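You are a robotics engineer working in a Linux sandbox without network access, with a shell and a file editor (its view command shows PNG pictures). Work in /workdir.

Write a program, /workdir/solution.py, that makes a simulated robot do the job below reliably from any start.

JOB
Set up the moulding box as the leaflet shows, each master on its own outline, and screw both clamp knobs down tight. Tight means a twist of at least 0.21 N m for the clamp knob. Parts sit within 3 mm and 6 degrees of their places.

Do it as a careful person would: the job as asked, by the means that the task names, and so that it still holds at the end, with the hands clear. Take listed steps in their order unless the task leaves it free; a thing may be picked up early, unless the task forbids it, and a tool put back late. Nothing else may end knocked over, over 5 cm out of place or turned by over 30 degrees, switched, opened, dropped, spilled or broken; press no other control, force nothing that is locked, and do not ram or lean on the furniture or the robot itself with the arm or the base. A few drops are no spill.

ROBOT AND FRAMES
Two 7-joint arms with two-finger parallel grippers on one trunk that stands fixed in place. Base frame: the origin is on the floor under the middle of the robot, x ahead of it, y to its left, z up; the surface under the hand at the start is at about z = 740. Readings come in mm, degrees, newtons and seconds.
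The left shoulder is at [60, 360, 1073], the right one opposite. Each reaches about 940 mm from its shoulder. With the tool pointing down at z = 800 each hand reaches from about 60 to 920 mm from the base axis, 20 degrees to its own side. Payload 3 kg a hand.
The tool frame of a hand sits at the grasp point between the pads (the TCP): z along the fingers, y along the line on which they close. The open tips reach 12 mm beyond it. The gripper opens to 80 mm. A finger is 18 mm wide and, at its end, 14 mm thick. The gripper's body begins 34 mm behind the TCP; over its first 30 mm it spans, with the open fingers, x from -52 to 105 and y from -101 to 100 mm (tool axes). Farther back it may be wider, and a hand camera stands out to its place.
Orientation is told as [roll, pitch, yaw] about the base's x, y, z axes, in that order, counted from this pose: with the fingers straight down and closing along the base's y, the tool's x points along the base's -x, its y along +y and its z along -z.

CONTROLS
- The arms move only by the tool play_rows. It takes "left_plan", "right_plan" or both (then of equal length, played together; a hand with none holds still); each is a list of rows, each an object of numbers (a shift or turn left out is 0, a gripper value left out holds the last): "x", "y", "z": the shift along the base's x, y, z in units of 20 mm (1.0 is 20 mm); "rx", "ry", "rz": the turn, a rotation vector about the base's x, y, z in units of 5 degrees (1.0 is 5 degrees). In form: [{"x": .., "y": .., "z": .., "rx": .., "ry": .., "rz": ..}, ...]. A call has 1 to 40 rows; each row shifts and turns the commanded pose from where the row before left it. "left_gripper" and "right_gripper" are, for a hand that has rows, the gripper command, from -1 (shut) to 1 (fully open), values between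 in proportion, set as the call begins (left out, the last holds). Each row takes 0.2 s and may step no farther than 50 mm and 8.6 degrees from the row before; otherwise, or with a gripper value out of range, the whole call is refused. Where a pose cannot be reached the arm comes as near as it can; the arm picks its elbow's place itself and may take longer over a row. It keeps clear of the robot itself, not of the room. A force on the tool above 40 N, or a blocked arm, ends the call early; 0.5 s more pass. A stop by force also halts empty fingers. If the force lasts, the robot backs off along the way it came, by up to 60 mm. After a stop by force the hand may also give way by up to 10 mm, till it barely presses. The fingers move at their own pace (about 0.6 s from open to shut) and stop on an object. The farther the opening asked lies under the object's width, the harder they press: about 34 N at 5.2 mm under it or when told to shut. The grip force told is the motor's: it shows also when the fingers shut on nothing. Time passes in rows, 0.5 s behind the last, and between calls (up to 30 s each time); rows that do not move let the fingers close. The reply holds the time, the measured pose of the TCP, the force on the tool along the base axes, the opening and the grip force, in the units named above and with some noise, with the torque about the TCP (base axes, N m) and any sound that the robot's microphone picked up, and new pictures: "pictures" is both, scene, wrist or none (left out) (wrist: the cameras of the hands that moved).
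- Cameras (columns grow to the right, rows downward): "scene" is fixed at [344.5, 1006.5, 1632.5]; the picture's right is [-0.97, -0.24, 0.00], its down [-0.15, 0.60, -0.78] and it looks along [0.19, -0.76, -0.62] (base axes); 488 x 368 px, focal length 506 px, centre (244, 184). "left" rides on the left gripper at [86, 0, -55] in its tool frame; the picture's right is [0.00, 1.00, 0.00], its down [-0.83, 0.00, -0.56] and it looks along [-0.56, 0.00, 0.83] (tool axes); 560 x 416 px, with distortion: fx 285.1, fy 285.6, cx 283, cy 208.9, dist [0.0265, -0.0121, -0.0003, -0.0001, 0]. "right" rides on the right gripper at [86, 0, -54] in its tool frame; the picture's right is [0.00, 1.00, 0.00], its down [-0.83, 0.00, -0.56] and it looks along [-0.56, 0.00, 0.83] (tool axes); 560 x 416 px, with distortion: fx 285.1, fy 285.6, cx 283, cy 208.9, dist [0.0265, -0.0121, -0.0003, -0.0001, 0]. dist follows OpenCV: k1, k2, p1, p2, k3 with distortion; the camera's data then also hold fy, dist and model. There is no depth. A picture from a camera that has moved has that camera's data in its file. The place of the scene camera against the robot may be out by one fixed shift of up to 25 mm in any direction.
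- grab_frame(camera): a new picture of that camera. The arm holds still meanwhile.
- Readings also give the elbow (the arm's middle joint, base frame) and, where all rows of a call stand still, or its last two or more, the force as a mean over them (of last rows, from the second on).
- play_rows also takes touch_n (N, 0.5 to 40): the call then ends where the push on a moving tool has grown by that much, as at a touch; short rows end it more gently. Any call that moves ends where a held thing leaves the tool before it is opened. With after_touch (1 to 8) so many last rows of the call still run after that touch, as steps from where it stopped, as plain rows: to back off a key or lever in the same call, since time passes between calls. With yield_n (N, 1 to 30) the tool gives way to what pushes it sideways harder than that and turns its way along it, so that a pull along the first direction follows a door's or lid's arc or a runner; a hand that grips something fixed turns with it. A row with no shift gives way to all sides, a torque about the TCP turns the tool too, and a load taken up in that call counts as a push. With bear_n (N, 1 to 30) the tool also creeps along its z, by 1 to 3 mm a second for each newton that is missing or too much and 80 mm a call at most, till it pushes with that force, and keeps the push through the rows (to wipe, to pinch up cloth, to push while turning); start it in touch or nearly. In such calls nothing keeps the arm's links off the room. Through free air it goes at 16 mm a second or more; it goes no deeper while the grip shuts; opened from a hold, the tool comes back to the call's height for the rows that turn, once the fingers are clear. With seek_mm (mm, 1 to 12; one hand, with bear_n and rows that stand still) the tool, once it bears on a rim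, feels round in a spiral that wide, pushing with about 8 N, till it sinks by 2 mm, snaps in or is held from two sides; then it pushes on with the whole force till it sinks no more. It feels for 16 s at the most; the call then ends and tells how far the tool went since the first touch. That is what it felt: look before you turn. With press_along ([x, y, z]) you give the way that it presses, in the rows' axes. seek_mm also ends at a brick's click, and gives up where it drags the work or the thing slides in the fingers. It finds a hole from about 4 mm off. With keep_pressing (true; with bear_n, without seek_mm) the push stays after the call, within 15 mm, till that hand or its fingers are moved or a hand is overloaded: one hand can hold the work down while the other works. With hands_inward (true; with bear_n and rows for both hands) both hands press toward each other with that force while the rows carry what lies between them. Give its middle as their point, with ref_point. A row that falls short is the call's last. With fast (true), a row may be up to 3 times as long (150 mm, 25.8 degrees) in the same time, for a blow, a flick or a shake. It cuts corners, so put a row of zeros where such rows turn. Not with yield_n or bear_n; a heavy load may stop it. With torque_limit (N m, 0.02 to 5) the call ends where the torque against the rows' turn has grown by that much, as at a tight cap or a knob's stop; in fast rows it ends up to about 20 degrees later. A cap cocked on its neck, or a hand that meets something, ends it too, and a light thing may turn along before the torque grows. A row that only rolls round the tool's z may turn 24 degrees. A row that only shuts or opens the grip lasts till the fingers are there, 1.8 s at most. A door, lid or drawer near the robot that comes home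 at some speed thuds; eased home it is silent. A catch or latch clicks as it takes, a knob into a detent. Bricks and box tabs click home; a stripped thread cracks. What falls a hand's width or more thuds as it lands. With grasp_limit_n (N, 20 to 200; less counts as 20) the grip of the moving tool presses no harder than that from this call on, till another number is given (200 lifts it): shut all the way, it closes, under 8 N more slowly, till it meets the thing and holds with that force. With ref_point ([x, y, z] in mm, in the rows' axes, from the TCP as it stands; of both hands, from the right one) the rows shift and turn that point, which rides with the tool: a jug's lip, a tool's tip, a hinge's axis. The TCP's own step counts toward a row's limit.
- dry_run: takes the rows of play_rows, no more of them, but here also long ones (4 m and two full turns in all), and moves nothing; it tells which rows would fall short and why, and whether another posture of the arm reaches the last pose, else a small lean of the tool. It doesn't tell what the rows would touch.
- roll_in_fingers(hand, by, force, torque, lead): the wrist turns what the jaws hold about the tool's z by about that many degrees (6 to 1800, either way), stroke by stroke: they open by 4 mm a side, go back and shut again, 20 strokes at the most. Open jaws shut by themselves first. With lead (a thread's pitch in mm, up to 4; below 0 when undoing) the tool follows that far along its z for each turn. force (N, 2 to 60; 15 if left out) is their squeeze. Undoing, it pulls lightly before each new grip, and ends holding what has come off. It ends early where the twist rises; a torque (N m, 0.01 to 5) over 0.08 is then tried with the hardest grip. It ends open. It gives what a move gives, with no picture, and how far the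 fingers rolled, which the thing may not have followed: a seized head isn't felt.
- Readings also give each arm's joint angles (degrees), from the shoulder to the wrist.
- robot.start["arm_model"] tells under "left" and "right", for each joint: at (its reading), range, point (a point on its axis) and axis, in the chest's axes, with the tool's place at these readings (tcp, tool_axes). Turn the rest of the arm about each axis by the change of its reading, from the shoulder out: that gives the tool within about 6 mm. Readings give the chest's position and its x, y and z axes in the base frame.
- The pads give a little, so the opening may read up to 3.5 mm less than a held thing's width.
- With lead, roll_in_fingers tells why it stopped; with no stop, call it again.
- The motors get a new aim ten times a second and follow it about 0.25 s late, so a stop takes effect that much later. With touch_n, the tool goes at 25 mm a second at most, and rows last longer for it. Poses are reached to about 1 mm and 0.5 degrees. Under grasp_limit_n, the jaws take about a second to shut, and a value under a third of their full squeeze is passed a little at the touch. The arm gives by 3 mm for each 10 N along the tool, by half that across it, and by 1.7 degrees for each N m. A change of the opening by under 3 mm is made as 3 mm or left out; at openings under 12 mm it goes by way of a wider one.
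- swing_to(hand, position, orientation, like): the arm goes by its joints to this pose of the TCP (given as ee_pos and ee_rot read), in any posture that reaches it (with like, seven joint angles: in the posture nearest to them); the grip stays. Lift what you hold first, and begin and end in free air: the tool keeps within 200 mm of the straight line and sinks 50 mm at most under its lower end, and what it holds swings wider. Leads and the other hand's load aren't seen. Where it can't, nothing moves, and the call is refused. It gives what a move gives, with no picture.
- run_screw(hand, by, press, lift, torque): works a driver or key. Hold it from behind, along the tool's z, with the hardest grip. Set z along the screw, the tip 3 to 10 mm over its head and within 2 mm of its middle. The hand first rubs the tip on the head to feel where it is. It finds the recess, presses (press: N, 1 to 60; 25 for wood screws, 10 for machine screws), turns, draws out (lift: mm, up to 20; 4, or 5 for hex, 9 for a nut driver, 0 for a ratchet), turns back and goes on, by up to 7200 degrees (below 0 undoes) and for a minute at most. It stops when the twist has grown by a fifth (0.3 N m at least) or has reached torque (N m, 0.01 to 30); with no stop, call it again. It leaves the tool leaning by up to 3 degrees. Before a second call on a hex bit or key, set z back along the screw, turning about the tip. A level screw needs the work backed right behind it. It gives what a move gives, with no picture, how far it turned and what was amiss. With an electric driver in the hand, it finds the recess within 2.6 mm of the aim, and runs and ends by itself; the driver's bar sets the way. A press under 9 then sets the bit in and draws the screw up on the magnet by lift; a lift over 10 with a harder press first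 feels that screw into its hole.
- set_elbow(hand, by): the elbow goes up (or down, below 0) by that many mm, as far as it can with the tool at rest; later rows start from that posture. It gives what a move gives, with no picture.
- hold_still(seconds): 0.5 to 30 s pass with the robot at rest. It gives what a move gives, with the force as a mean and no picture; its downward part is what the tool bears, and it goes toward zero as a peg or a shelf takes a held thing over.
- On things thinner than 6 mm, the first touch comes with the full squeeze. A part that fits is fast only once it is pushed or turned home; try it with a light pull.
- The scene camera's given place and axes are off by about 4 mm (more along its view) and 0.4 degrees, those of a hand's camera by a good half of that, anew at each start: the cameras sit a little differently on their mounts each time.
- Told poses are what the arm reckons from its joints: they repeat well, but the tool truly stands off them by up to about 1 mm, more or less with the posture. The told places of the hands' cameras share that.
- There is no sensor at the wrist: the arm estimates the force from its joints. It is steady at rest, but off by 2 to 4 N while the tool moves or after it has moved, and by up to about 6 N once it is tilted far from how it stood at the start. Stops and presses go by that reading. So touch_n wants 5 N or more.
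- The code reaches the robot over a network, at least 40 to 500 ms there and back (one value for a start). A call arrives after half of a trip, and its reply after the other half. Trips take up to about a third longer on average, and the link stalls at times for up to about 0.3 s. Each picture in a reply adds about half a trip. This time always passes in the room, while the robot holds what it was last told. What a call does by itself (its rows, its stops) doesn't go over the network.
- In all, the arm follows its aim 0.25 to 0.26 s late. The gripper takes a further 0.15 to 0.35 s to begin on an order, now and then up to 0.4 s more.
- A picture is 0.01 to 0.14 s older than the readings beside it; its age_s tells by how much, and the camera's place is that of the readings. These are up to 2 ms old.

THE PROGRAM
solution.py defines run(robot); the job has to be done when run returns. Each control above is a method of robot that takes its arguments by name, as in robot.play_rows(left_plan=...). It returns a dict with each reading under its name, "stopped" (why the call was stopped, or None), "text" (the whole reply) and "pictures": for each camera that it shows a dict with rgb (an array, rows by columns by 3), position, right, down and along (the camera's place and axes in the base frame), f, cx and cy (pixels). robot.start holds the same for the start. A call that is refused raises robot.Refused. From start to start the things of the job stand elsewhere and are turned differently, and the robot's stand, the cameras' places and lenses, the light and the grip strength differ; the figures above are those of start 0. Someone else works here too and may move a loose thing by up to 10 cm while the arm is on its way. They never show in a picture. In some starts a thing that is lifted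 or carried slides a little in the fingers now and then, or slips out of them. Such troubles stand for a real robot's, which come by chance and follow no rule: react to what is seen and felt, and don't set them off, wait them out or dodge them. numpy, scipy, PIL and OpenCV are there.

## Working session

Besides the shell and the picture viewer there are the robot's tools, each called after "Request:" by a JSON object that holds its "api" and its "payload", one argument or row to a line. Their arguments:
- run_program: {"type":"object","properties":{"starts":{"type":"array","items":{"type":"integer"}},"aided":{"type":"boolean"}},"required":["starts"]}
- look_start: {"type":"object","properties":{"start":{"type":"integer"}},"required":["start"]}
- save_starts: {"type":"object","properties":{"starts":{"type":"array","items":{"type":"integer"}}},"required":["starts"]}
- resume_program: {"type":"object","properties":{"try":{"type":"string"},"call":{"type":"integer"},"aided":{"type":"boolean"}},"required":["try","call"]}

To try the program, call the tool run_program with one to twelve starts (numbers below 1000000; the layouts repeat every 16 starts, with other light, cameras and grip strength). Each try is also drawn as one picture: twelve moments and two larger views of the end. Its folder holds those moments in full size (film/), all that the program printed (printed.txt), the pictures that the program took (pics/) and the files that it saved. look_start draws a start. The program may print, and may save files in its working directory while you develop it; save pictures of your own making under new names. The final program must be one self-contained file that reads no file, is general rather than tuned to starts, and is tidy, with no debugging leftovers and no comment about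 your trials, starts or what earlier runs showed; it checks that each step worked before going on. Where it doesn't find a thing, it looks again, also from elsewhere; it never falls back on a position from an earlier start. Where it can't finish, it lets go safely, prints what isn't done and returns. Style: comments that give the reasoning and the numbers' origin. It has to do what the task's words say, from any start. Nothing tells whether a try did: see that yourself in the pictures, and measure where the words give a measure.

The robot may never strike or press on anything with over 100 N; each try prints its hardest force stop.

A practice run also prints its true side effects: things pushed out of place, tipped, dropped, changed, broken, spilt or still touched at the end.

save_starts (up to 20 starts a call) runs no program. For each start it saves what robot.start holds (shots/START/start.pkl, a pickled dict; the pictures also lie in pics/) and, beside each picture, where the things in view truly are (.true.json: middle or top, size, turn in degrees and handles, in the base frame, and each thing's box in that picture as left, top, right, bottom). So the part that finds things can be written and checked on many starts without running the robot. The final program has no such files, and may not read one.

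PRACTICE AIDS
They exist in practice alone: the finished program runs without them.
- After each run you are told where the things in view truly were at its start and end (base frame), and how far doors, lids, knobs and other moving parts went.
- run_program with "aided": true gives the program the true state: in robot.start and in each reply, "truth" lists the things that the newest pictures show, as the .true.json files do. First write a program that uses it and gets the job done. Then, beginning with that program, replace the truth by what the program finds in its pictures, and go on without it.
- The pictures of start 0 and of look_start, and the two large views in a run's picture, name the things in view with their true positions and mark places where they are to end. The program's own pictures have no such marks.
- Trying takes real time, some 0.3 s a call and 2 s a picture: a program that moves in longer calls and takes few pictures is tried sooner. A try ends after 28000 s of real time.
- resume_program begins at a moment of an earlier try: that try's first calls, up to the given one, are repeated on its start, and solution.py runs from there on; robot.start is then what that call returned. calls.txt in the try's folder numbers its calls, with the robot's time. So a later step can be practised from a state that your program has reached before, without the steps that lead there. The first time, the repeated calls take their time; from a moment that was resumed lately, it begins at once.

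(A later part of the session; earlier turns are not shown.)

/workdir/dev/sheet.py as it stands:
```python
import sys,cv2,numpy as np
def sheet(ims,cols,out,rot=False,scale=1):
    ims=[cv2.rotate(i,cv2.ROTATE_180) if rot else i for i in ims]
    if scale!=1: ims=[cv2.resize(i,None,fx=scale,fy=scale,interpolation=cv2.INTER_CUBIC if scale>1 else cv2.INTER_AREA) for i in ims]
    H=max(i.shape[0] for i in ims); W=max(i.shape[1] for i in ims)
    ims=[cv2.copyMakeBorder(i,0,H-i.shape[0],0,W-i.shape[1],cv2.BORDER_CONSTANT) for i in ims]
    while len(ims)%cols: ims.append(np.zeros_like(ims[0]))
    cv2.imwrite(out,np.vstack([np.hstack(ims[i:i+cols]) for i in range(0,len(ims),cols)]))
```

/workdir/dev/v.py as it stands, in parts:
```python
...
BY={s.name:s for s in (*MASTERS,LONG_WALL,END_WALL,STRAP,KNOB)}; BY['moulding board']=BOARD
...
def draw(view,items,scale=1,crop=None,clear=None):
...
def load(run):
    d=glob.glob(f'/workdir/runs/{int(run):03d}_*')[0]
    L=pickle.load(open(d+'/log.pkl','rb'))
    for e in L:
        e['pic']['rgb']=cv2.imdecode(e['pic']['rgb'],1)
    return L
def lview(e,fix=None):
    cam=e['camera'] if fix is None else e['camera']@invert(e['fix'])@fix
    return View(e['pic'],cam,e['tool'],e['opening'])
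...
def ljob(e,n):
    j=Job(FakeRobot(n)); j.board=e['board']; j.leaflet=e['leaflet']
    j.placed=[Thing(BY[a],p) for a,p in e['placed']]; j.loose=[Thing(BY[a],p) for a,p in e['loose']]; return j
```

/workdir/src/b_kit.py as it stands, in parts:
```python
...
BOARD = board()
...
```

Request:
{"api": "run_program", "payload": {
  "starts": [6],
  "aided": true
}}

```text
start 6: the program crashed; ended at 666 s after 285 calls; force stops 0; side effects: none; picture: runs/010_start6/film.png
truly, at the start (base frame, mm): moulding board middle [688.0, 110.0, 782.0], turned -86.0 degrees; frog master middle [515.0, -279.0, 749.0], turned 169.0 degrees; heart master middle [468.0, -100.0, 749.0], turned 78.0 degrees; butterfly master middle [650.0, -123.0, 749.0], turned -66.0 degrees; long wall middle [645.0, 428.0, 762.0], turned -79.0 degrees; end wall middle [469.0, 357.0, 762.0], turned -73.0 degrees; clamp strap middle [561.0, -143.0, 745.0], turned 17.0 degrees; long wall middle [744.0, 451.0, 762.0], turned -89.0 degrees; end wall middle [587.0, 359.0, 762.0], turned -104.0 degrees; clamp strap middle [529.0, 41.0, 745.0], turned 144.0 degrees; clamp knob middle [726.0, -192.0, 748.0], turned 56.0 degrees; clamp knob middle [630.0, -250.0, 748.0], turned 168.0 degrees; case lid middle [648.0, -560.0, 770.0], turned -90.0 degrees; leaflet middle [893.0, 132.0, 873.0], turned -88.0 degrees; chubby brush middle [506.0, -590.0, 746.0], turned -92.0 degrees; chubby brush middle [458.0, -590.0, 746.0], turned -87.0 degrees
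truly, at the end (base frame, mm): moulding board middle [687.0, 109.0, 782.0], turned -87.0 degrees; frog master middle [686.0, 163.0, 768.0], turned -85.0 degrees; heart master middle [519.0, 8.0, 754.0], turned 126.0 degrees; butterfly master middle [689.0, 56.0, 768.0], turned -87.0 degrees; long wall middle [727.0, 112.0, 776.0], turned -87.0 degrees; end wall middle [693.0, 22.0, 776.0], turned 3.0 degrees; clamp strap middle [563.0, -142.0, 745.0], turned 16.0 degrees; long wall middle [648.0, 108.0, 776.0], turned -87.0 degrees; end wall middle [682.0, 198.0, 776.0], turned 3.0 degrees; clamp strap middle [681.0, 226.0, 803.0], turned 93.0 degrees; clamp knob middle [726.0, -192.0, 748.0], turned 56.0 degrees; clamp knob middle [694.0, -8.0, 816.0], turned -146.0 degrees; leaflet middle [893.0, 132.0, 873.0], turned -88.0 degrees
[335.1, -255.1, 1214.0]
chest position: [-0.1, 0.1, 1072.9]
chest axes: [[1.0, 0.0, 0.0], [0.0, 1.0, 0.0], [0.0, 0.0, 1.0]]
fingers rolled: 1.0
strokes: 2
stopped: the twist at the wrist rose to the torque asked for
  rolled [-0.54  2.12  1.57]
      [pic 102 #283 t=664]
      [pic 103 #285 t=666]
  placed [-0.34  1.5   0.43] [ 0.11 -0.06  0.48] (0.3128301084441647, 1.0)



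                                                                                                                                                                                                                                                                                                                                                                                                                                                                                                                                                                                                                                                                                                                                                                                                                                                                                                                                                                                                                                                                                                                                                                                                                                                                                                                                                                                                                                                                                                                                                            real 902 cpu 63
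Traceback (most recent call last):
  File "solution.py", line 1158, in run
    job.do()
    ~~~~~~^^
  File "solution.py", line 1115, in do
    self.fill(seat)
    ~~~~~~~~~^^^^^^
  File "solution.py", line 1105, in fill
    plan, thing = min(plans, key=lambda entry: entry[0].cost)
                  ~~~^^^^^^^^^^^^^^^^^^^^^^^^^^^^^^^^^^^^^^^^
ValueError: min() iterable argument is empty
```

```bash
cd /workdir; grep -v '^\s*$' runs/010_start6/printed.txt | grep -v '^left_\|^right_\|^chest\|^t:\|found' | cut -c1-170 | awk '/\[pic/{p=$2" "$3; next}{print p" "$0; p=""}' | sed -n 1,175p
```

```text
8 #17 calibrated left [-0.2   2.43 -0.73  1.04 -0.16  3.08  0.02 -0.05 -0.1 ] (0.96268849679198, 1.0)
11 #24 calibrated right [ 1.41 -1.53 -0.15 -1.92 -1.29  2.8   0.04  0.03  0.17] (0.8763712687175893, 1.0)
16 #38 take frog master left cost 8.4 [ 2.8  1.4 -0. ] (0.7401451505827848, 1.0)
   width 32.1 for 32.6 31.2
17 #42   gripped [ 0.56 -0.03 -0.  ] [-0.   -0.   -1.62] (0.4512347768579124, 0.5595687179987734)
   in hand [-0.5  -0.21  0.69] [-0.3   1.98 -0.48] 0.62 0.56 32.1
18 #44   in hand [-0.22 -0.13  0.46] [-0.15  2.43 -0.54] 0.78 0.57 32.1
19 #46   in hand [-0.5  -0.24  0.61] [-0.14  1.52 -0.56] 0.77 0.55 32.1
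   board [-1.   -1.39  0.1 ] [0.   0.   0.18] (0.9650139783871229, 0.5843975553878621)
20 #49   in hand [-1.55 -0.51  1.42] [0.32 0.83 0.16] 0.73 0.57 32.1
   off aim [-0.6   0.13  0.45] [-0.11  0.16 -0.16]
   stopped stopped in row 10 (left hand): the force on the tool changed by as much as was asked; the commanded pose now lies on the row's line, as far along as the tool go
21 #52   in hand [ 2.66 -0.6   0.09] [ 0.41 -3.09 -0.98] 0.36 0.62 32.1
22 #55   placed [-0.34 -0.09 -0.01] [-0.05  1.71  1.23] (0.8396103484333741, 1.0)
23 #58 take heart master left cost 7.3 [-0.2  1.4  0. ] (0.9204339000252436, 1.0)
   width 37.8 for 38.4 31.5
24 #62   gripped [-0.25 -0.11  0.  ] [-0.    0.   -0.15] (0.5887441836091909, 0.6025430284512082)
   in hand [ 2.53 -0.32 -1.09] [ 0.89 -0.8  -0.78] 0.72 0.63 37.8
25 #64   in hand [1.34 0.39 0.81] [ 0.8   3.13 -2.18] 0.92 0.62 37.5
 trouble: the arm did not get where it was sent
30 #79 take heart master left cost 10.2 [-1.8 -5.6  0. ] (0.24249993292074984, 1.0)
 trouble: the heart master is no longer where it was
35 #93 take heart master left cost 10.6 [-0.9 -5.4  0. ] (0.2334150478827692, 1.0)
 trouble: the heart master is no longer where it was
40 #107 take butterfly master right cost 6.7 [ 1.1 -0.7  0. ] (0.8286845072632038, 1.0)
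   width 27.8 for 28.6 31.0
41 #111   gripped [ 0.33 -0.43 -0.  ] [-0.   -0.    0.35] (0.42745034956966, 0.5629522950414506)
   in hand [-1.31  0.26  0.42] [-0.03  2.22  0.19] 0.67 0.54 27.8
42 #113   in hand [-1.44  0.3   0.47] [0.08 2.53 0.62] 0.87 0.54 27.8
43 #115   in hand [-1.65  0.3   0.5 ] [ 0.33  1.76 -0.36] 0.85 0.55 27.8
   board [-0.51 -0.28  0.47] [-0.    0.    0.02] (0.9656894683694665, 0.6869251257397262)
44 #118   in hand [-1.61  0.36  0.42] [ 0.11  2.3  -0.17] 0.0 0.54 27.8
   off aim [-0.95  0.24  0.18] [ 0.1   0.06 -0.25]
   stopped stopped in row 10 (right hand): the force on the tool changed by as much as was asked; the commanded pose now lies on the row's line, as far along as the tool g
45 #121   in hand [-2.03 -0.04  1.36] [0.04 5.07 0.09] 0.0 0.54 27.8
46 #124   placed [-0.34  0.4   0.57] [-1.33 -0.12 -0.4 ] (0.8758359149651423, 1.0)
47 #128 take long wall left cost 2.2 [ 0.1  0.7 -0. ] (0.9471132436253709, 1.0)
   width 10.0 for 10.0 30.8
48 #132   gripped [-0.56 -1.09 -0.  ] [-0.    0.   -0.18] (0.8425190125995725, 0.621635536858869)
   in hand [ 0.14 -0.32  1.15] [0.31 0.38 0.08] 0.88 0.62 10.0
49 #134   in hand [ 0.41 -0.48  5.64] [-0.31  1.01  0.2 ] 0.73 0.64 10.0
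50 #136   in hand [ 0.55 -0.27  1.86] [0.07 0.87 0.15] 0.37 0.63 10.0
   board [-1.3  -1.71 -0.1 ] [-0.    0.    0.14] (0.9741745959761404, 0.5111431698509065)
51 #139   in hand [ 0.29 -0.1   1.17] [0.02 0.5  0.07] 0.58 0.63 10.0
   off aim [0.06 0.73 0.45] [-0.19 -0.26 -0.38]
   stopped stopped in row 9 (left hand): the force on the tool changed by as much as was asked; the commanded pose now lies on the row's line, as far along as the tool got
52 #142   in hand [ 0.09 -0.06  0.94] [-0.02  0.24  0.06] 0.89 0.62 10.0
53 #145   placed [ 0.48 -0.69  2.59] [ 0.52  0.09 -0.02] (0.9137557699380175, 1.0)
54 #148 take long wall left cost 2.4 [ 0.3  0.6 -0. ] (0.9522728944914314, 1.0)
   width 10.0 for 10.0 31.5
55 #152   gripped [-0.55 -0.49 -0.  ] [-0.   -0.    0.05] (0.808691577118194, 0.6140359963365153)
   in hand [-0.02 -0.07  0.79] [ 0.02 -0.1   0.04] 0.84 0.61 10.0
56 #154   in hand [ 0.57 -0.38  6.33] [-0.43  1.2   0.19] 0.79 0.64 10.0
57 #156   in hand [ 0.83 -0.05  2.77] [ 0.11  1.06 -0.  ] 0.34 0.64 10.0
   board [-1.41 -1.06  0.4 ] [ 0.   -0.    0.17] (0.9212084293641308, 0.30148192893815)
58 #159   in hand [-0.36 -0.04 -1.07] [-0.11 -0.51  0.07] 0.48 0.62 10.0
   off aim [-0.01  1.07  0.84] [-0.2   0.16  0.07]
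   stopped stopped in row 10 (left hand): the force on the tool changed by as much as was asked; the commanded pose now lies on the row's line, as far along as the tool go
59 #162   in hand [-0.37 -0.07 -1.53] [-0.05 -0.47  0.06] 0.52 0.62 10.0
60 #165   placed [0.63 0.33 1.65] [ 0.5   0.23 -0.13] (0.9396735862035458, 1.0)
61 #168 take end wall left cost 4.0 [ 0.5  0.6 -0. ] (0.8869695427022906, 1.0)
   width 9.2 for 10.0 30.7
62 #172   gripped [ 0.36 -1.28 -0.  ] [-0.    0.   -0.38] (0.7986972939838739, 0.5091874795372753)
   in hand [-0.47 -0.59  1.64] [0.72 0.71 0.11] 0.85 0.52 9.2
63 #174   in hand [-0.77 -0.58  2.11] [0.72 0.57 0.11] 0.91 0.53 9.2
64 #176   in hand [ 0.81 -0.47  1.98] [0.43 1.74 0.18] 0.84 0.54 9.2
   board [-1.66 -1.09  0.27] [-0.   0.   0.2] (0.7320412063983031, 0.5158473508521888)
65 #179   in hand [-0.07  0.55  0.16] [ 0.    0.13 -0.61] 0.85 0.53 9.2
   off aim [0.36 0.32 0.33] [ 0.08 -0.18 -0.12]
   stopped stopped in row 40 (left hand): the force on the tool changed by as much as was asked; the commanded pose now lies on the row's line, as far along as the tool go
66 #182   in hand [ 0.57  0.31 -1.92] [-0.52  1.12 -0.11] 0.77 0.52 9.2
67 #185   placed [0.14 0.53 1.27] [-0.94 -0.4  -0.06] (0.8780757544582715, 1.0)
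68 #188 take end wall left cost 3.8 [ 0.7  0.7 -0. ] (0.8604964444797796, 1.0)
   width 9.5 for 10.0 30.6
69 #192   gripped [ 0.33 -0.4  -0.  ] [-0.   -0.    0.55] (0.6852549771847168, 0.4884745395965868)
   in hand [-0.54  0.17  2.19] [-0.64  0.9   0.23] 0.75 0.51 9.5
70 #194   in hand [-0.76  0.06  2.7 ] [-0.64  0.9   0.33] 0.9 0.51 9.5
71 #196   in hand [-0.49 -0.01  1.64] [-0.54  0.02  0.34] 0.88 0.5 9.5
   board [-1.45 -0.97  0.19] [0.   0.   0.39] (0.8152596183097867, 0.5109607626864805)
72 #199   in hand [ 0.85 -0.29  2.98] [-0.48  2.13  0.62] 0.83 0.53 9.5
   off aim [-0.44 -0.6  -0.18] [-0.05  0.23 -0.15]
   stopped stopped in row 40 (left hand): the force on the tool changed by as much as was asked; the commanded pose now lies on the row's line, as far along as the tool go
73 #202   in hand [ 0.62 -0.25 -0.46] [-0.38  1.34  0.39] 0.71 0.49 9.2
74 #205   placed [ 0.38 -0.47  0.98] [ 0.62 -0.33 -0.12] (0.8694916723574357, 1.0)
 trouble: the arm did not get where it was sent
79 #220 take clamp strap left cost 3.5 [-0.5  1.8 -0. ] (0.8310421394660944, 1.0)
   width 25.1 for 26.0 31.3
80 #224   gripped [ 0.11 -0.71  0.  ] [-0.    0.    0.24] (0.4877795932456963, 0.5692553728177637)
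   in hand [-4.09 -0.21  3.92] [-0.2  -2.38  0.17] 0.82 0.58 25.1
81 #226   in hand [ 3.11 -0.4   7.73] [-0.05 -7.05  0.03] 0.35 0.53 0.0
82 #228   in hand [ 0.05 -0.03  0.18] [ 0.02 -0.21 -0.12] 0.0 0.4 0.0
   board [-1.92 -0.68  0.09] [ 0.   -0.    0.15] (0.7503465013002556, 0.09829674895700677)
83 #231   in hand [-0.27 -0.07 -0.19] [-0.01  0.17 -0.05] 0.0 0.4 0.0
   off aim [ 0.37 -0.1   0.17] [ 0.03 -0.15 -0.1 ]
   stopped stopped in row 7 (left hand): the force on the tool changed by as much as was asked; the commanded pose now lies on the row's line, as far along as the tool got
84 #234   in hand [-1.34 -0.12 -0.96] [ 0.01  0.75 -0.2 ] 0.0 0.37 0.0
85 #237   placed [0.72 0.42 0.14] [ 0.14  0.02 -0.08] (0.0, 1.0)
86 #240 take clamp strap left cost 7.8 [ 1.   0.5 -0. ] (0.8330108743098452, 1.0)
   width 25.1 for 26.0 31.5
87 #244   gripped [-0.09 -0.82 -0.  ] [0.   0.   0.56] (0.6389638280169028, 0.6161817456109957)
   in hand [-0.03 -0.34  0.4 ] [-0.33  0.7   0.62] 0.92 0.61 25.1
88 #246   in hand [-0.22 -0.36  0.42] [-0.05  0.65  0.58] 0.92 0.61 25.1
89 #248   in hand [-0.24 -0.39  0.58] [-0.11  0.6   0.72] 0.92 0.62 25.1
   board [-1.5  -1.61 -0.42] [-0.    0.    0.19] (0.7928014959686341, 0.581906333645851)
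90 #251   in hand [ 0.7  -0.36 -0.15] [0.06 0.92 0.7 ] 0.91 0.62 25.1
   off aim [ 0.41 -0.12 -0.15] [0.11 0.28 0.13]
   stopped stopped in row 28 (left hand): the force on the tool changed by as much as was asked; the commanded pose now lies on the row's line, as far along as the tool go
91 #254   in hand [ 0.47 -0.39  0.07] [0.23 0.99 0.79] 0.82 0.6 25.1
92 #257   placed [ 0.99 -0.8   2.24] [ 1.02 -0.04 -0.32] (0.9209652875276317, 1.0)
93 #261 take clamp knob right cost 2.6 [-0.2 -0.2 -0. ] (0.9196927901482147, 1.0)
   width 31.3 for 29.0 31.2
94 #265   gripped [-0.01 -1.57 -0.  ] [-0.    0.   -0.47] (0.49873805384678754, 0.6073324569135917)
   in hand [-1.91  0.12  0.89] [ 0.17  0.88 -0.32] 0.74 0.62 31.3
95 #267   in hand [-1.6   0.04  0.69] [-0.04  1.24 -0.41] 0.9 0.63 31.3
96 #269   in hand [ 0.02 -0.02 -1.18] [-0.02 -0.26 -0.47] 0.41 0.58 31.3
   board [-0.33 -0.1   0.08] [-0.   -0.   -0.03] (0.6723385096491797, 0.6854850531900841)
97 #272   in hand [-1.2   0.03  0.32] [-0.06  1.15 -0.5 ] 0.56 0.62 31.3
   off aim [-0.64 -0.38 -0.13] [-0.12 -0.15 -0.29]
   stopped stopped in row 11 (right hand): the force on the tool changed by as much as was asked; the commanded pose now lies on the row's line, as far along as the tool g
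98 #275   in hand [-1.39 -0.05  0.38] [ 0.18  1.04 -0.34] 0.39 0.62 31.3
 fingers rolled: 1080.0
 strokes: 7
   rolled [-0.04  2.12  5.37]
99 #277 fingers rolled: 900.0
 strokes: 6
   rolled [-0.54  1.72  1.87]
100 #279 fingers rolled: 184.0
 strokes: 4
 stopped: the twist at the wrist rose to the torque asked for
   rolled [-0.54  1.92  1.67]
101 #281 fingers rolled: 1.0
 strokes: 2
 stopped: the twist at the wrist rose to the torque asked for
   rolled [-0.54  2.12  1.57]
103 #285   placed [-0.34  1.5   0.43] [ 0.11 -0.06  0.48] (0.3128301084441647, 1.0)
                                                                                                                                                                           
 Traceback (most recent call last):
   File "solution.py", line 1158, in run
     job.do()
     ~~~~~~^^
   File "solution.py", line 1115, in do
     self.fill(seat)
     ~~~~~~~~~^^^^^^
   File "solution.py", line 1105, in fill
     plan, thing = min(plans, key=lambda entry: entry[0].cost)
                   ~~~^^^^^^^^^^^^^^^^^^^^^^^^^^^^^^^^^^^^^^^^
 ValueError: min() iterable argument is empty
```

```bash
cd /workdir; grep -A1 -E '^#(40|41|43|50|51|53|63|65|66|120|141|181|201|206|207|222|223|225|227|233|253|274|276|278|280|282) ' runs/010_start6/replies.txt | grep -v '^--' | sed 's/ | \(left\|right\)_joint[^|]*//' | cut -c1-620; grep stopped runs/010_start6/printed.txt | sed 's/.*tool got//' | cut -c1-200
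```

```text
#40 play_rows {'left_plan': 8, 'touch_n': 8}
    t: 84.2 | left_ee_pos: [515.8, -279.4, 754.2] | left_ee_rot: [0.3, 9.9, 168.6] | left_ft_force: [-0.7, -0.2, -0.2] | left_ft_torque: [0.12, -0.09, 0.0] | left_width: 47.0 | left_grasp_force: 0.1| left joints allow a turn about the tool's z of: [90.0, -270.0]
#41 play_rows {'left_plan': 1, 'left_gripper': -1.0}
    t: 86.0 | left_ee_pos: [515.7, -279.1, 753.8] | left_ee_rot: [0.2, 9.9, 168.6] | left_ft_force: [-0.1, -0.2, -0.7] | left_mean force: [-0.04, -0.24, -0.67] | left_ft_torque: [0.12, -0.03, 0.04] | left_width: 32.1 | left_grasp_force: 31.2| left joints allow a turn about the tool's z of: [90.0, -270.0]
#43 play_rows {'left_plan': 3}
    t: 87.7 | left_ee_pos: [515.9, -278.9, 783.3] | left_ee_rot: [0.2, 9.9, 168.6] | left_ft_force: [-1.6, 0.0, -1.5] | left_ft_torque: [0.14, -0.25, -0.07] | left_width: 32.1 | left_grasp_force: 31.1| left joints allow a turn about the tool's z of: [90.0, -270.0]
#50 play_rows {'left_plan': 3}
    t: 97.2 | left_ee_pos: [685.6, 164.9, 779.4] | left_ee_rot: [0.1, 9.8, -84.7] | left_ft_force: [-0.8, 2.1, 1.1] | left_ft_torque: [-0.15, -0.09, 0.04] | left_width: 32.1 | left_grasp_force: 30.5| left joints allow a turn about the tool's z of: [170.0, -210.0]
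#51 play_rows {'left_plan': 10, 'touch_n': 8}
    t: 99.9 | left_ee_pos: [686.4, 164.9, 772.7] | left_ee_rot: [0.1, 9.8, -84.7] | left_ft_force: [-0.6, -0.1, 2.6] | left_ft_torque: [-0.04, -0.09, 0.11] | left_width: 32.1 | left_grasp_force: 30.3| left joints allow a turn about the tool's z of: [170.0, -210.0] | stopped in row 10 (left hand): the force on the tool changed by as much as was asked; the commanded pose now lies on the row's line, as far along as the tool got
#53 play_rows {'left_plan': 1, 'left_gripper': 0.02750000000000008}
    t: 101.6 | left_ee_pos: [686.4, 164.9, 772.7] | left_ee_rot: [0.1, 9.8, -84.7] | left_ft_force: [-0.6, 0.0, 2.5] | left_mean force: [-0.67, -0.01, 2.62] | left_ft_torque: [-0.05, -0.08, 0.12] | left_width: 41.0 | left_grasp_force: 0.1| left joints allow a turn about the tool's z of: [170.0, -210.0]
#63 play_rows {'left_plan': 3}
    t: 116.6 | left_ee_pos: [463.9, -97.3, 784.8] | left_ee_rot: [-0.1, 0.2, -137.1] | left_ft_force: [0.0, -0.7, -1.0] | left_ft_torque: [0.17, -0.1, -0.16] | left_width: 37.5 | left_grasp_force: 31.2| left joints allow a turn about the tool's z of: [150.0, -240.0]
#65 play_rows {'left_plan': 27}
    t: 119.6 | left_ee_pos: [533.0, -35.3, 821.0] | left_ee_rot: [0.1, 0.1, -77.8] | left_ft_force: [0.8, -1.4, -0.2] | left_ft_torque: [0.14, 0.0, -0.08] | left_width: 0.3 | left_grasp_force: 0.0| left joints allow a turn about the tool's z of: [200.0, -190.0] | stopped in row 10 (left hand): the held thing left the tool; the commanded pose is now the measured one
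#66 play_rows {'left_plan': 1, 'left_gripper': 1.0}
    t: 121.1 | left_ee_pos: [532.9, -35.4, 821.0] | left_ee_rot: [0.1, 0.1, -77.8] | left_ft_force: [1.0, -2.0, 0.3] | left_mean force: [0.93, -2.06, 0.24] | left_ft_torque: [0.24, 0.02, -0.08] | left_width: 79.7 | left_grasp_force: 0.1| left joints allow a turn about the tool's z of: [200.0, -190.0]
#120 play_rows {'right_plan': 10, 'touch_n': 8}
    t: 232.5 | right_ee_pos: [691.7, 53.6, 772.9] | right_ee_rot: [0.3, -0.1, 93.1] | right_ft_force: [-0.2, 0.1, 3.0] | right_ft_torque: [0.13, 0.22, 0.36] | right_width: 27.8 | right_grasp_force: 31.1| right joints allow a turn about the tool's z of: [190.0, -170.0] | stopped in row 10 (right hand): the force on the tool changed by as much as was asked; the commanded pose now lies on the row's line, as far along as the tool got
#141 play_rows {'left_plan': 10, 'touch_n': 8}
    t: 266.2 | left_ee_pos: [726.3, 136.8, 789.6] | left_ee_rot: [0.1, 0.1, -86.4] | left_ft_force: [-1.1, -0.9, 0.3] | left_ft_torque: [0.08, -0.25, 0.0] | left_width: 10.0 | left_grasp_force: 30.8| left joints allow a turn about the tool's z of: [170.0, -160.0] | stopped in row 9 (left hand): the force on the tool changed by as much as was asked; the commanded pose now lies on the row's line, as far along as the tool got
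#181 play_rows {'left_plan': 40, 'touch_n': 8}
    t: 328.2 | left_ee_pos: [673.9, 20.6, 798.4] | left_ee_rot: [-0.1, -2.0, 3.6] | left_ft_force: [-0.8, 1.4, 0.8] | left_ft_torque: [-0.06, -0.19, -0.07] | left_width: 9.2 | left_grasp_force: 31.3| left joints allow a turn about the tool's z of: [270.0, -50.0] | stopped in row 40 (left hand): the force on the tool changed by as much as was asked; the commanded pose now lies on the row's line, as far along as the tool got
#201 play_rows {'left_plan': 40, 'touch_n': 8}
    t: 363.6 | left_ee_pos: [662.1, 197.2, 797.4] | left_ee_rot: [0.0, 0.4, 3.7] | left_ft_force: [1.0, -0.8, 1.2] | left_ft_torque: [0.07, -0.1, -0.03] | left_width: 9.2 | left_grasp_force: 30.7| left joints allow a turn about the tool's z of: [260.0, -70.0] | stopped in row 40 (left hand): the force on the tool changed by as much as was asked; the commanded pose now lies on the row's line, as far along as the tool got
#206 play_rows {'left_plan': 9}
    t: 373.5 | left_ee_pos: [586.1, -65.3, 821.6] | left_ee_rot: [0.1, 0.0, 14.3] | left_ft_force: [-0.7, 0.6, -1.0] | left_ft_torque: [0.1, -0.22, 0.04] | left_width: 18.4 | left_grasp_force: 0.0| left hand out of reach, approached as far as the arm can: row 8 (row 8: joint 1 at its end (1 is at the shoulder); short by 42.0 mm and 1.0 degrees) | left joints allow a turn about the tool's z of: [290.0, -20.0]
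#207 play_rows {'left_plan': 1, 'left_gripper': 1.0}
    t: 375.2 | left_ee_pos: [586.2, -65.3, 821.4] | left_ee_rot: [0.1, 0.0, 14.3] | left_ft_force: [-0.6, 0.5, -1.1] | left_mean force: [-0.68, 0.61, -1.09] | left_ft_torque: [0.11, -0.22, 0.04] | left_width: 79.7 | left_grasp_force: 0.2| left joints allow a turn about the tool's z of: [290.0, -20.0]
#222 play_rows {'left_plan': 7, 'touch_n': 8}
    t: 407.6 | left_ee_pos: [561.9, -143.7, 752.9] | left_ee_rot: [-0.1, 0.0, 17.0] | left_ft_force: [-1.5, 0.4, -1.1] | left_ft_torque: [0.0, -0.1, 0.04] | left_width: 39.7 | left_grasp_force: 0.1| left joints allow a turn about the tool's z of: [290.0, -80.0]
#223 play_rows {'left_plan': 1, 'left_gripper': -1.0}
    t: 408.7 | left_ee_pos: [561.9, -143.8, 752.9] | left_ee_rot: [-0.1, 0.0, 17.0] | left_ft_force: [-1.3, 0.5, -0.9] | left_mean force: [-1.32, 0.54, -0.96] | left_ft_torque: [-0.02, -0.07, 0.03] | left_width: 25.1 | left_grasp_force: 31.3| left joints allow a turn about the tool's z of: [290.0, -80.0]
#225 play_rows {'left_plan': 4}
    t: 410.4 | left_ee_pos: [562.5, -141.6, 781.1] | left_ee_rot: [-0.2, -0.1, 16.6] | left_ft_force: [1.0, 0.0, 1.0] | left_ft_torque: [0.22, -0.03, -0.03] | left_width: 0.0 | left_grasp_force: 24.6| left joints allow a turn about the tool's z of: [290.0, -80.0] | stopped in row 4 (left hand): the held thing left the tool; the commanded pose is now the measured one
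#227 play_rows {'left_plan': 15}
    t: 414.4 | left_ee_pos: [696.7, -6.8, 879.3] | left_ee_rot: [0.0, 0.0, -86.9] | left_ft_force: [1.1, 0.3, 0.2] | left_ft_torque: [-0.07, -0.09, -0.09] | left_width: 0.0 | left_grasp_force: 23.7| left joints allow a turn about the tool's z of: [170.0, -190.0]
#233 play_rows {'left_plan': 29, 'touch_n': 8}
    t: 420.9 | left_ee_pos: [695.6, -5.6, 836.4] | left_ee_rot: [0.1, 0.0, -86.6] | left_ft_force: [0.5, -0.8, 0.0] | left_ft_torque: [0.19, -0.1, -0.06] | left_width: 0.0 | left_grasp_force: 24.0| left joints allow a turn about the tool's z of: [170.0, -190.0] | stopped in row 7 (left hand): the force on the tool changed by as much as was asked; the commanded pose now lies on the row's line, as far along as the tool got
#253 play_rows {'left_plan': 29, 'touch_n': 8}
    t: 450.2 | left_ee_pos: [680.3, 242.3, 810.8] | left_ee_rot: [-0.6, -0.4, -86.7] | left_ft_force: [0.2, 0.0, 1.6] | left_ft_torque: [0.09, -0.06, 0.02] | left_width: 25.1 | left_grasp_force: 31.2| left joints allow a turn about the tool's z of: [160.0, -230.0] | stopped in row 28 (left hand): the force on the tool changed by as much as was asked; the commanded pose now lies on the row's line, as far along as the tool got
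#274 play_rows {'right_plan': 20, 'touch_n': 8}
    t: 481.3 | right_ee_pos: [695.7, -10.6, 830.1] | right_ee_rot: [0.3, 0.0, 93.8] | right_ft_force: [-1.7, -0.4, 4.2] | right_ft_torque: [0.36, -0.14, 0.07] | right_width: 31.3 | right_grasp_force: 31.0| right joints allow a turn about the tool's z of: [200.0, -160.0] | stopped in row 11 (right hand): the force on the tool changed by as much as was asked; the commanded pose now lies on the row's line, as far along as the tool got
#276 roll_in_fingers {'hand': 'right', 'by': 1800, 'torque': 0.3, 'lead': 1.25, 'force': 20}
    t: 549.0 | right_ee_pos: [695.2, -8.2, 826.3] | right_ee_rot: [-0.2, 0.0, -86.8] | right_ft_force: [-0.1, -1.6, 0.2] | right_mean force: [-0.08, -1.63, 0.2] | right_ft_torque: [0.29, 0.18, 0.19] | right_width: 48.6 | right_grasp_force: 0.1| fingers rolled: 1080.0 | strokes: 7
#278 roll_in_fingers {'hand': 'right', 'by': 1800, 'torque': 0.3, 'lead': 1.25, 'force': 20}
    t: 613.8 | right_ee_pos: [694.7, -8.6, 822.8] | right_ee_rot: [0.0, 0.4, -87.7] | right_ft_force: [-0.3, -0.1, 1.5] | right_mean force: [-0.4, -0.08, 1.45] | right_ft_torque: [0.02, -0.02, 0.03] | right_width: 48.3 | right_grasp_force: 0.1| fingers rolled: 900.0 | strokes: 6
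#280 roll_in_fingers {'hand': 'right', 'by': 1800, 'torque': 0.3, 'lead': 1.25, 'force': 20}
    t: 650.3 | right_ee_pos: [694.7, -8.4, 822.6] | right_ee_rot: [-0.1, -0.7, 77.9] | right_ft_force: [-0.3, -0.1, 1.9] | right_mean force: [-0.31, -0.15, 1.98] | right_ft_torque: [0.04, 0.14, 0.05] | right_width: 48.6 | right_grasp_force: 0.0| fingers rolled: 184.0 | strokes: 4 | stopped: the twist at the wrist rose to the torque asked for
#282 roll_in_fingers {'hand': 'right', 'by': 1800, 'torque': 0.3, 'lead': 1.25, 'force': 20}
    t: 663.8 | right_ee_pos: [694.7, -8.2, 822.5] | right_ee_rot: [-0.1, -0.8, 75.4] | right_ft_force: [0.0, 0.0, 1.2] | right_mean force: [0.09, -0.09, 1.2] | right_ft_torque: [0.06, 0.09, -0.04] | right_width: 47.8 | right_grasp_force: 0.1| fingers rolled: 1.0 | strokes: 2 | stopped: the twist at the wrist rose to the torque asked for
 [0.2  0.03 0.55] [-0.6, -0.1, 2.6] [-0.04, -0.09, 0.11]
 [ 1.35 -0.46  0.48] [-0.2, 0.1, 3.0] [0.13, 0.22, 0.36]
 [ 0.66 -0.57  1.75] [-1.1, -0.9, 0.3] [0.08, -0.25, 0.0]
 [ 0.19 -1.33 -0.76] [0.7, 0.0, -1.3] [0.22, 0.03, 0.02]
 [0.26 0.02 0.93] [-0.8, 1.4, 0.8] [-0.06, -0.19, -0.07]
 [0.16 0.4  1.92] [1.0, -0.8, 1.2] [0.07, -0.1, -0.03]
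 [-0.13  0.4  27.27] [0.5, -0.8, 0.0] [0.19, -0.1, -0.06]
 [0.31 0.18 2.25] [0.2, 0.0, 1.6] [0.09, -0.06, 0.02]
 [ 0.46 -0.28  9.17] [-1.7, -0.4, 4.2] [0.36, -0.14, 0.07]
stopped: the twist at the wrist rose to the torque asked for
stopped: the twist at the wrist rose to the torque asked for
```

View /workdir/runs/010_start6/film.png

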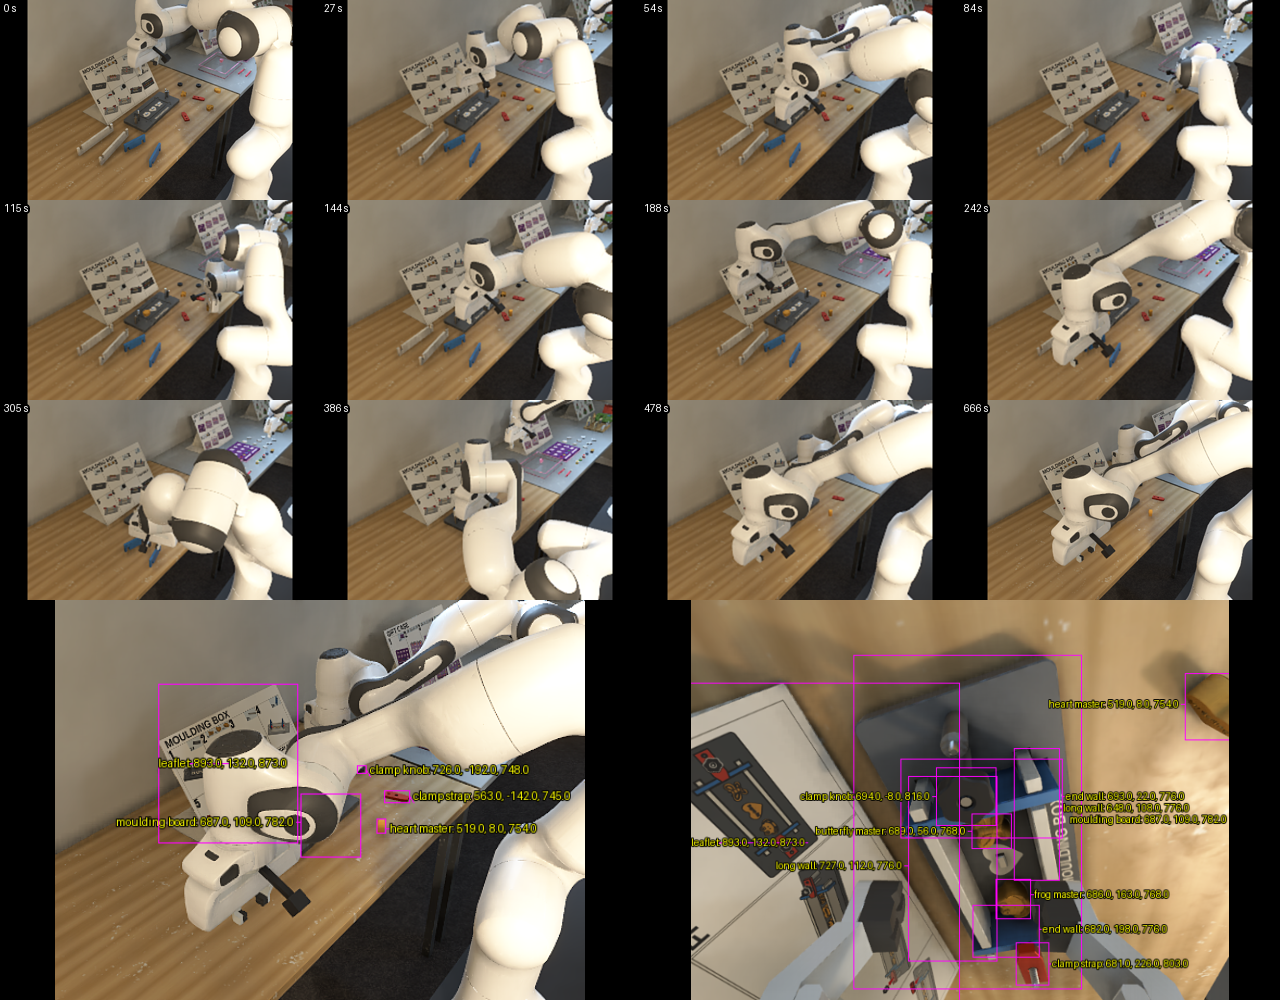

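```bash
cd /workdir/dev
cat > t12.py <<'E'
from v import *
import sys
L=load(sys.argv[1]); ims=[]
for i in map(int,sys.argv[3:]):
    e=L[i]; v=lview(e)
    items=[(BY[e['load'][0]],e['tool']@e['load'][1])] if e['load'] else []
    if sys.argv[2]=='all': items+=[(BY[a],p) for a,p in e['loose']]+[(BOARD,e['board'])]+[(BY[a],e['board']@p) for a,p in e['placed']]
    im=draw(v,items); cv2.putText(im,str(i),(5,20),0,.7,(255,0,255),2); ims.append(im)
sheet(ims,3,'/tmp/a.png')
E
python3 t12.py 10 load 44 49 50 80 96 30 64 90 98
```

```text
(no output)
```

View /tmp/a.png

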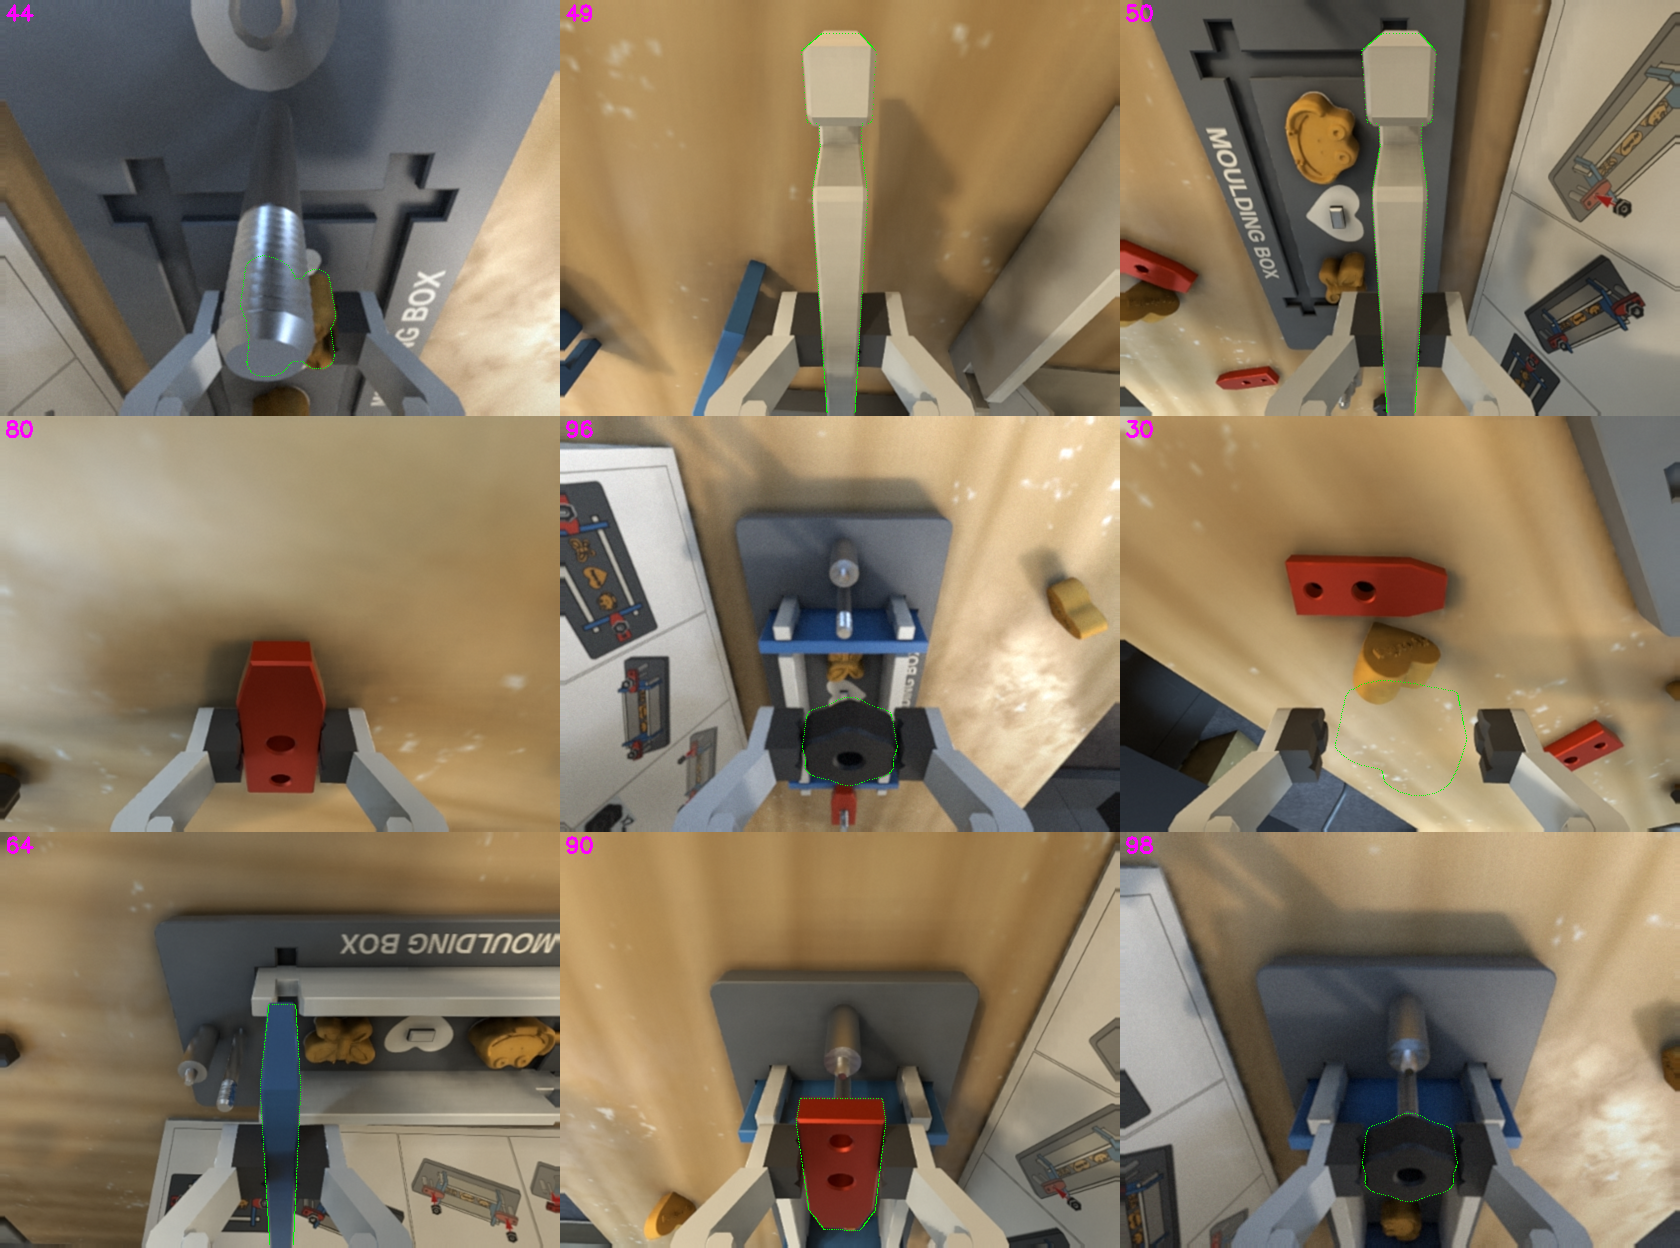

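```bash
cd /workdir; python3 - <<'E'
import pickle,numpy as np
np.set_printoptions(suppress=True,linewidth=200)
d=pickle.load(open('shots/6/start.pkl','rb'))
for h in('left','right'):
    for k,v in d['arm_model'][h].items(): print(h,k,np.round(v,2).tolist())
print(d['text'][:1500])
E
grep -o 'left_ee_pos: [^|]*| left_ee_rot: [^|]*\|left_joint angles: [^|]*' runs/010_start6/replies.txt | paste - - | awk 'NR%5==0' | sed 's/left_//g' | cut -c1-150; cat dev/kin.py
```

```text
left at [9.17, 1.91, 4.51, 113.33, -0.15, 64.77, 13.74]
left range [[-164.0, 164.0], [-99.0, 99.0], [-164.0, 164.0], [6.0, 174.0], [-164.0, 164.0], [-33.0, 179.0], [-209.0, 119.0]]
left point [[60.0, 360.0, 0.0], [60.0, 360.0, 0.0], [70.4, 358.3, 315.8], [150.5, 338.8, 313.1], [522.1, 248.1, 224.0], [522.1, 248.1, 224.0], [607.6, 227.2, 117.0]]
left axis [[0.0, 0.0, -1.0], [0.16, 0.99, 0.0], [-0.03, 0.01, -1.0], [0.24, 0.97, -0.0], [-0.88, 0.22, 0.43], [0.24, 0.97, -0.0], [0.0, 0.0, 1.0]]
ee_pos: [651.6, 122.8, 914.7] | ee_rot: [-0.1, -0.2, -21.7] 	joint angles: [25.6, 25.7, -4.0, 107.2, 2.5, 47.0, -1.5] 
ee_pos: [429.8, 381.4, 1020.6] | ee_rot: [0.0, -0.2, -0.2] 	joint angles: [29.6, -32.8, -32.7, 154.0, -20.6, 56.1, 12.9] 
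ee_pos: [515.7, -279.1, 753.8] | ee_rot: [0.2, 9.9, 168.6] 	joint angles: [56.5, 65.9, -1.5, 63.3, -7.8, 43.8, -130.2] 
ee_pos: [685.6, 164.9, 779.4] | ee_rot: [0.1, 9.8, -84.7] 	joint angles: [41.4, 48.0, -25.0, 97.2, 14.2, 43.3, -72.2] 
ee_pos: [464.1, -98.6, 809.2] | ee_rot: [-0.1, 0.2, -135.8] 	joint angles: [56.3, 33.8, -7.7, 113.0, 7.4, 33.9, -92.0] 
ee_pos: [533.0, -35.3, 821.0] | ee_rot: [0.1, 0.1, -77.8] 	joint angles: [59.3, 34.7, -19.7, 111.6, 18.5, 36.8, -50.0] 
ee_pos: [526.6, 11.9, 809.0] | ee_rot: [0.1, 0.0, -124.8] 	joint angles: [63.9, 33.5, -26.3, 118.8, 26.4, 33.3, -105.9] 
ee_pos: [527.3, 11.4, 808.8] | ee_rot: [0.0, 0.0, -124.6] 	joint angles: [72.1, 36.6, -34.6, 117.8, 35.1, 36.0, -111.2] 
ee_pos: [641.1, 451.7, 830.5] | ee_rot: [0.2, -0.1, -79.7] 	joint angles: [123.9, -41.0, -131.9, 116.0, -45.2, 43.3, -59.6] 
ee_pos: [640.8, 452.9, 805.2] | ee_rot: [0.1, -0.1, -79.4] 	joint angles: [125.6, -43.7, -134.5, 115.2, -47.7, 41.6, -58.0] 
ee_pos: [726.3, 136.8, 789.6] | ee_rot: [0.1, 0.1, -86.4] 	joint angles: [157.7, -68.2, -124.3, 84.2, -61.3, 61.1, -38.8] 
ee_pos: [743.8, 476.1, 811.3] | ee_rot: [0.1, -0.2, -88.9] 	joint angles: [127.4, -65.1, -123.2, 87.7, -59.6, 61.2, -69.2] 
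ee_pos: [648.0, 134.7, 809.5] | ee_rot: [0.0, -1.6, -86.4] 	joint angles: [148.0, -59.9, -120.5, 104.7, -62.4, 55.2, -30.7] 
ee_pos: [647.0, 134.9, 860.2] | ee_rot: [-0.1, -1.7, -86.4] 	joint angles: [144.8, -56.3, -115.2, 106.0, -58.9, 59.0, -32.0] 
ee_pos: [464.5, 376.4, 783.7] | ee_rot: [-0.3, 0.0, -73.4] 	joint angles: [102.2, -41.9, -117.8, 146.4, -75.0, 37.6, -24.9] 
ee_pos: [673.5, 20.3, 843.7] | ee_rot: [-0.1, -1.5, 3.6] 	joint angles: [163.9, -65.8, -117.5, 87.2, -63.4, 65.5, 63.2] 
ee_pos: [591.5, 377.6, 836.9] | ee_rot: [0.0, 0.3, -104.2] 	joint angles: [104.3, -67.5, -102.9, 124.7, -78.0, 67.3, -60.2] 
ee_pos: [663.1, 195.5, 865.7] | ee_rot: [0.0, 0.5, 2.7] 	joint angles: [137.3, -59.9, -111.0, 105.5, -63.2, 64.7, 53.6] 
ee_pos: [661.5, 198.1, 797.3] | ee_rot: [0.0, 0.4, 3.7] 	joint angles: [140.3, -64.6, -117.3, 104.6, -68.4, 59.6, 56.2] 
ee_pos: [430.9, 381.0, 1019.9] | ee_rot: [-0.2, -0.4, 0.1] 	joint angles: [76.1, -81.2, -64.9, 148.2, -64.2, 94.8, 47.6] 
ee_pos: [561.9, -143.8, 752.9] | ee_rot: [-0.1, 0.0, 17.0] 	joint angles: [58.4, 56.0, -16.3, 83.2, 19.8, 43.6, 51.5] 
ee_pos: [696.1, -6.1, 838.7] | ee_rot: [0.1, 0.0, -86.6] 	joint angles: [30.5, 49.1, -0.8, 79.1, 0.6, 51.9, -57.0] 
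ee_pos: [515.3, 50.3, 807.8] | ee_rot: [-0.5, -0.1, -35.4] 	joint angles: [41.7, 26.6, -7.0, 126.5, 8.1, 27.1, -7.0] 
ee_pos: [682.7, 240.2, 878.1] | ee_rot: [-0.9, -0.1, -86.9] 	joint angles: [13.1, 29.1, -2.4, 107.5, 2.1, 44.3, -77.4] 
ee_pos: [680.3, 242.3, 810.8] | ee_rot: [-0.6, -0.4, -86.7] 	joint angles: [13.5, 36.0, -3.0, 107.9, 3.8, 36.6, -78.6] 
import numpy as np,pickle
from scipy.spatial.transform import Rotation as Rot
R0=np.diag([-1.,1,-1])
def rot(rpy): return Rot.from_euler('xyz',rpy,degrees=True).as_matrix()@R0
class Kin:
    def __init__(s,m,chest):
        s.q0=np.radians(m['at']); s.lim=np.radians(m['range']); s.pt=np.array(m['point'])+chest; s.ax=np.array(m['axis']); s.ax/=np.linalg.norm(s.ax,axis=1)[:,None]
        s.tcp=np.array(m['tcp'])+chest; s.R=np.array(m['tool_axes']).T
    def fk(s,q):
        R=np.eye(3); t=np.zeros(3); P=[];A=[]
        for i in range(7):
            p=R@s.pt[i]+t; a=R@s.ax[i]; P.append(p);A.append(a)
            Q=Rot.from_rotvec(a*(q[i]-s.q0[i])).as_matrix(); R=Q@R; t=Q@(t-p)+p
        return R@s.tcp+t,R@s.R,np.array(P),np.array(A)
    def ik(s,p,R,q,it=60):
        q=q.copy()
        for _ in range(it):
            x,X,P,A=s.fk(q); e=np.r_[p-x,300*Rot.from_matrix(R@X.T).as_rotvec()]
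            if np.linalg.norm(e)<.2: break
            J=np.vstack([np.cross(A,x-P).T,300*A.T]); dq=J.T@np.linalg.solve(J@J.T+100*np.eye(6),e)
            dq*=min(1,.3/abs(dq).max()); q=np.clip(q+dq,s.lim[:,0],s.lim[:,1])
        return q,np.linalg.norm(e)
if __name__=='__main__':
    d=pickle.load(open('shots/0/start.pkl','rb'))
    for h in('left','right'):
        k=Kin(d['arm_model'][h],np.array(d['chest position']))
        x,X,P,A=k.fk(np.zeros(7)); print(h,x.round(1),X.round(2),P.round(1),A.round(2),sep='\n')
    k=Kin(d['arm_model']['right'],np.array(d['chest position']))
    for z in(750,800,850,900,950,1000):
      for pitch in (20,10,0,-10,-20,-30):
        q=k.q0
        for r in range(500,1100,5):
            q2,e=k.ik(np.array([60+r,-360,z]),rot([0,pitch,0]),q)
            if e>.5 or q2[3]<np.radians(30): break
            q=q2
        print(z,pitch,r-5,np.degrees(q).round())Traceback (most recent call last):
  File "<stdin>", line 5, in <module>
    return _wrapfunc(a, 'round', decimals=decimals, out=out)
    return _wrapit(obj, method, *args, **kwds)
    result = getattr(arr, method)(*args, **kwds)
numpy._core._exceptions._UFuncOutputCastingError: Cannot cast ufunc 'multiply' output from dtype('float64') to dtype('bool') with casting rule 'same_kind'
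```

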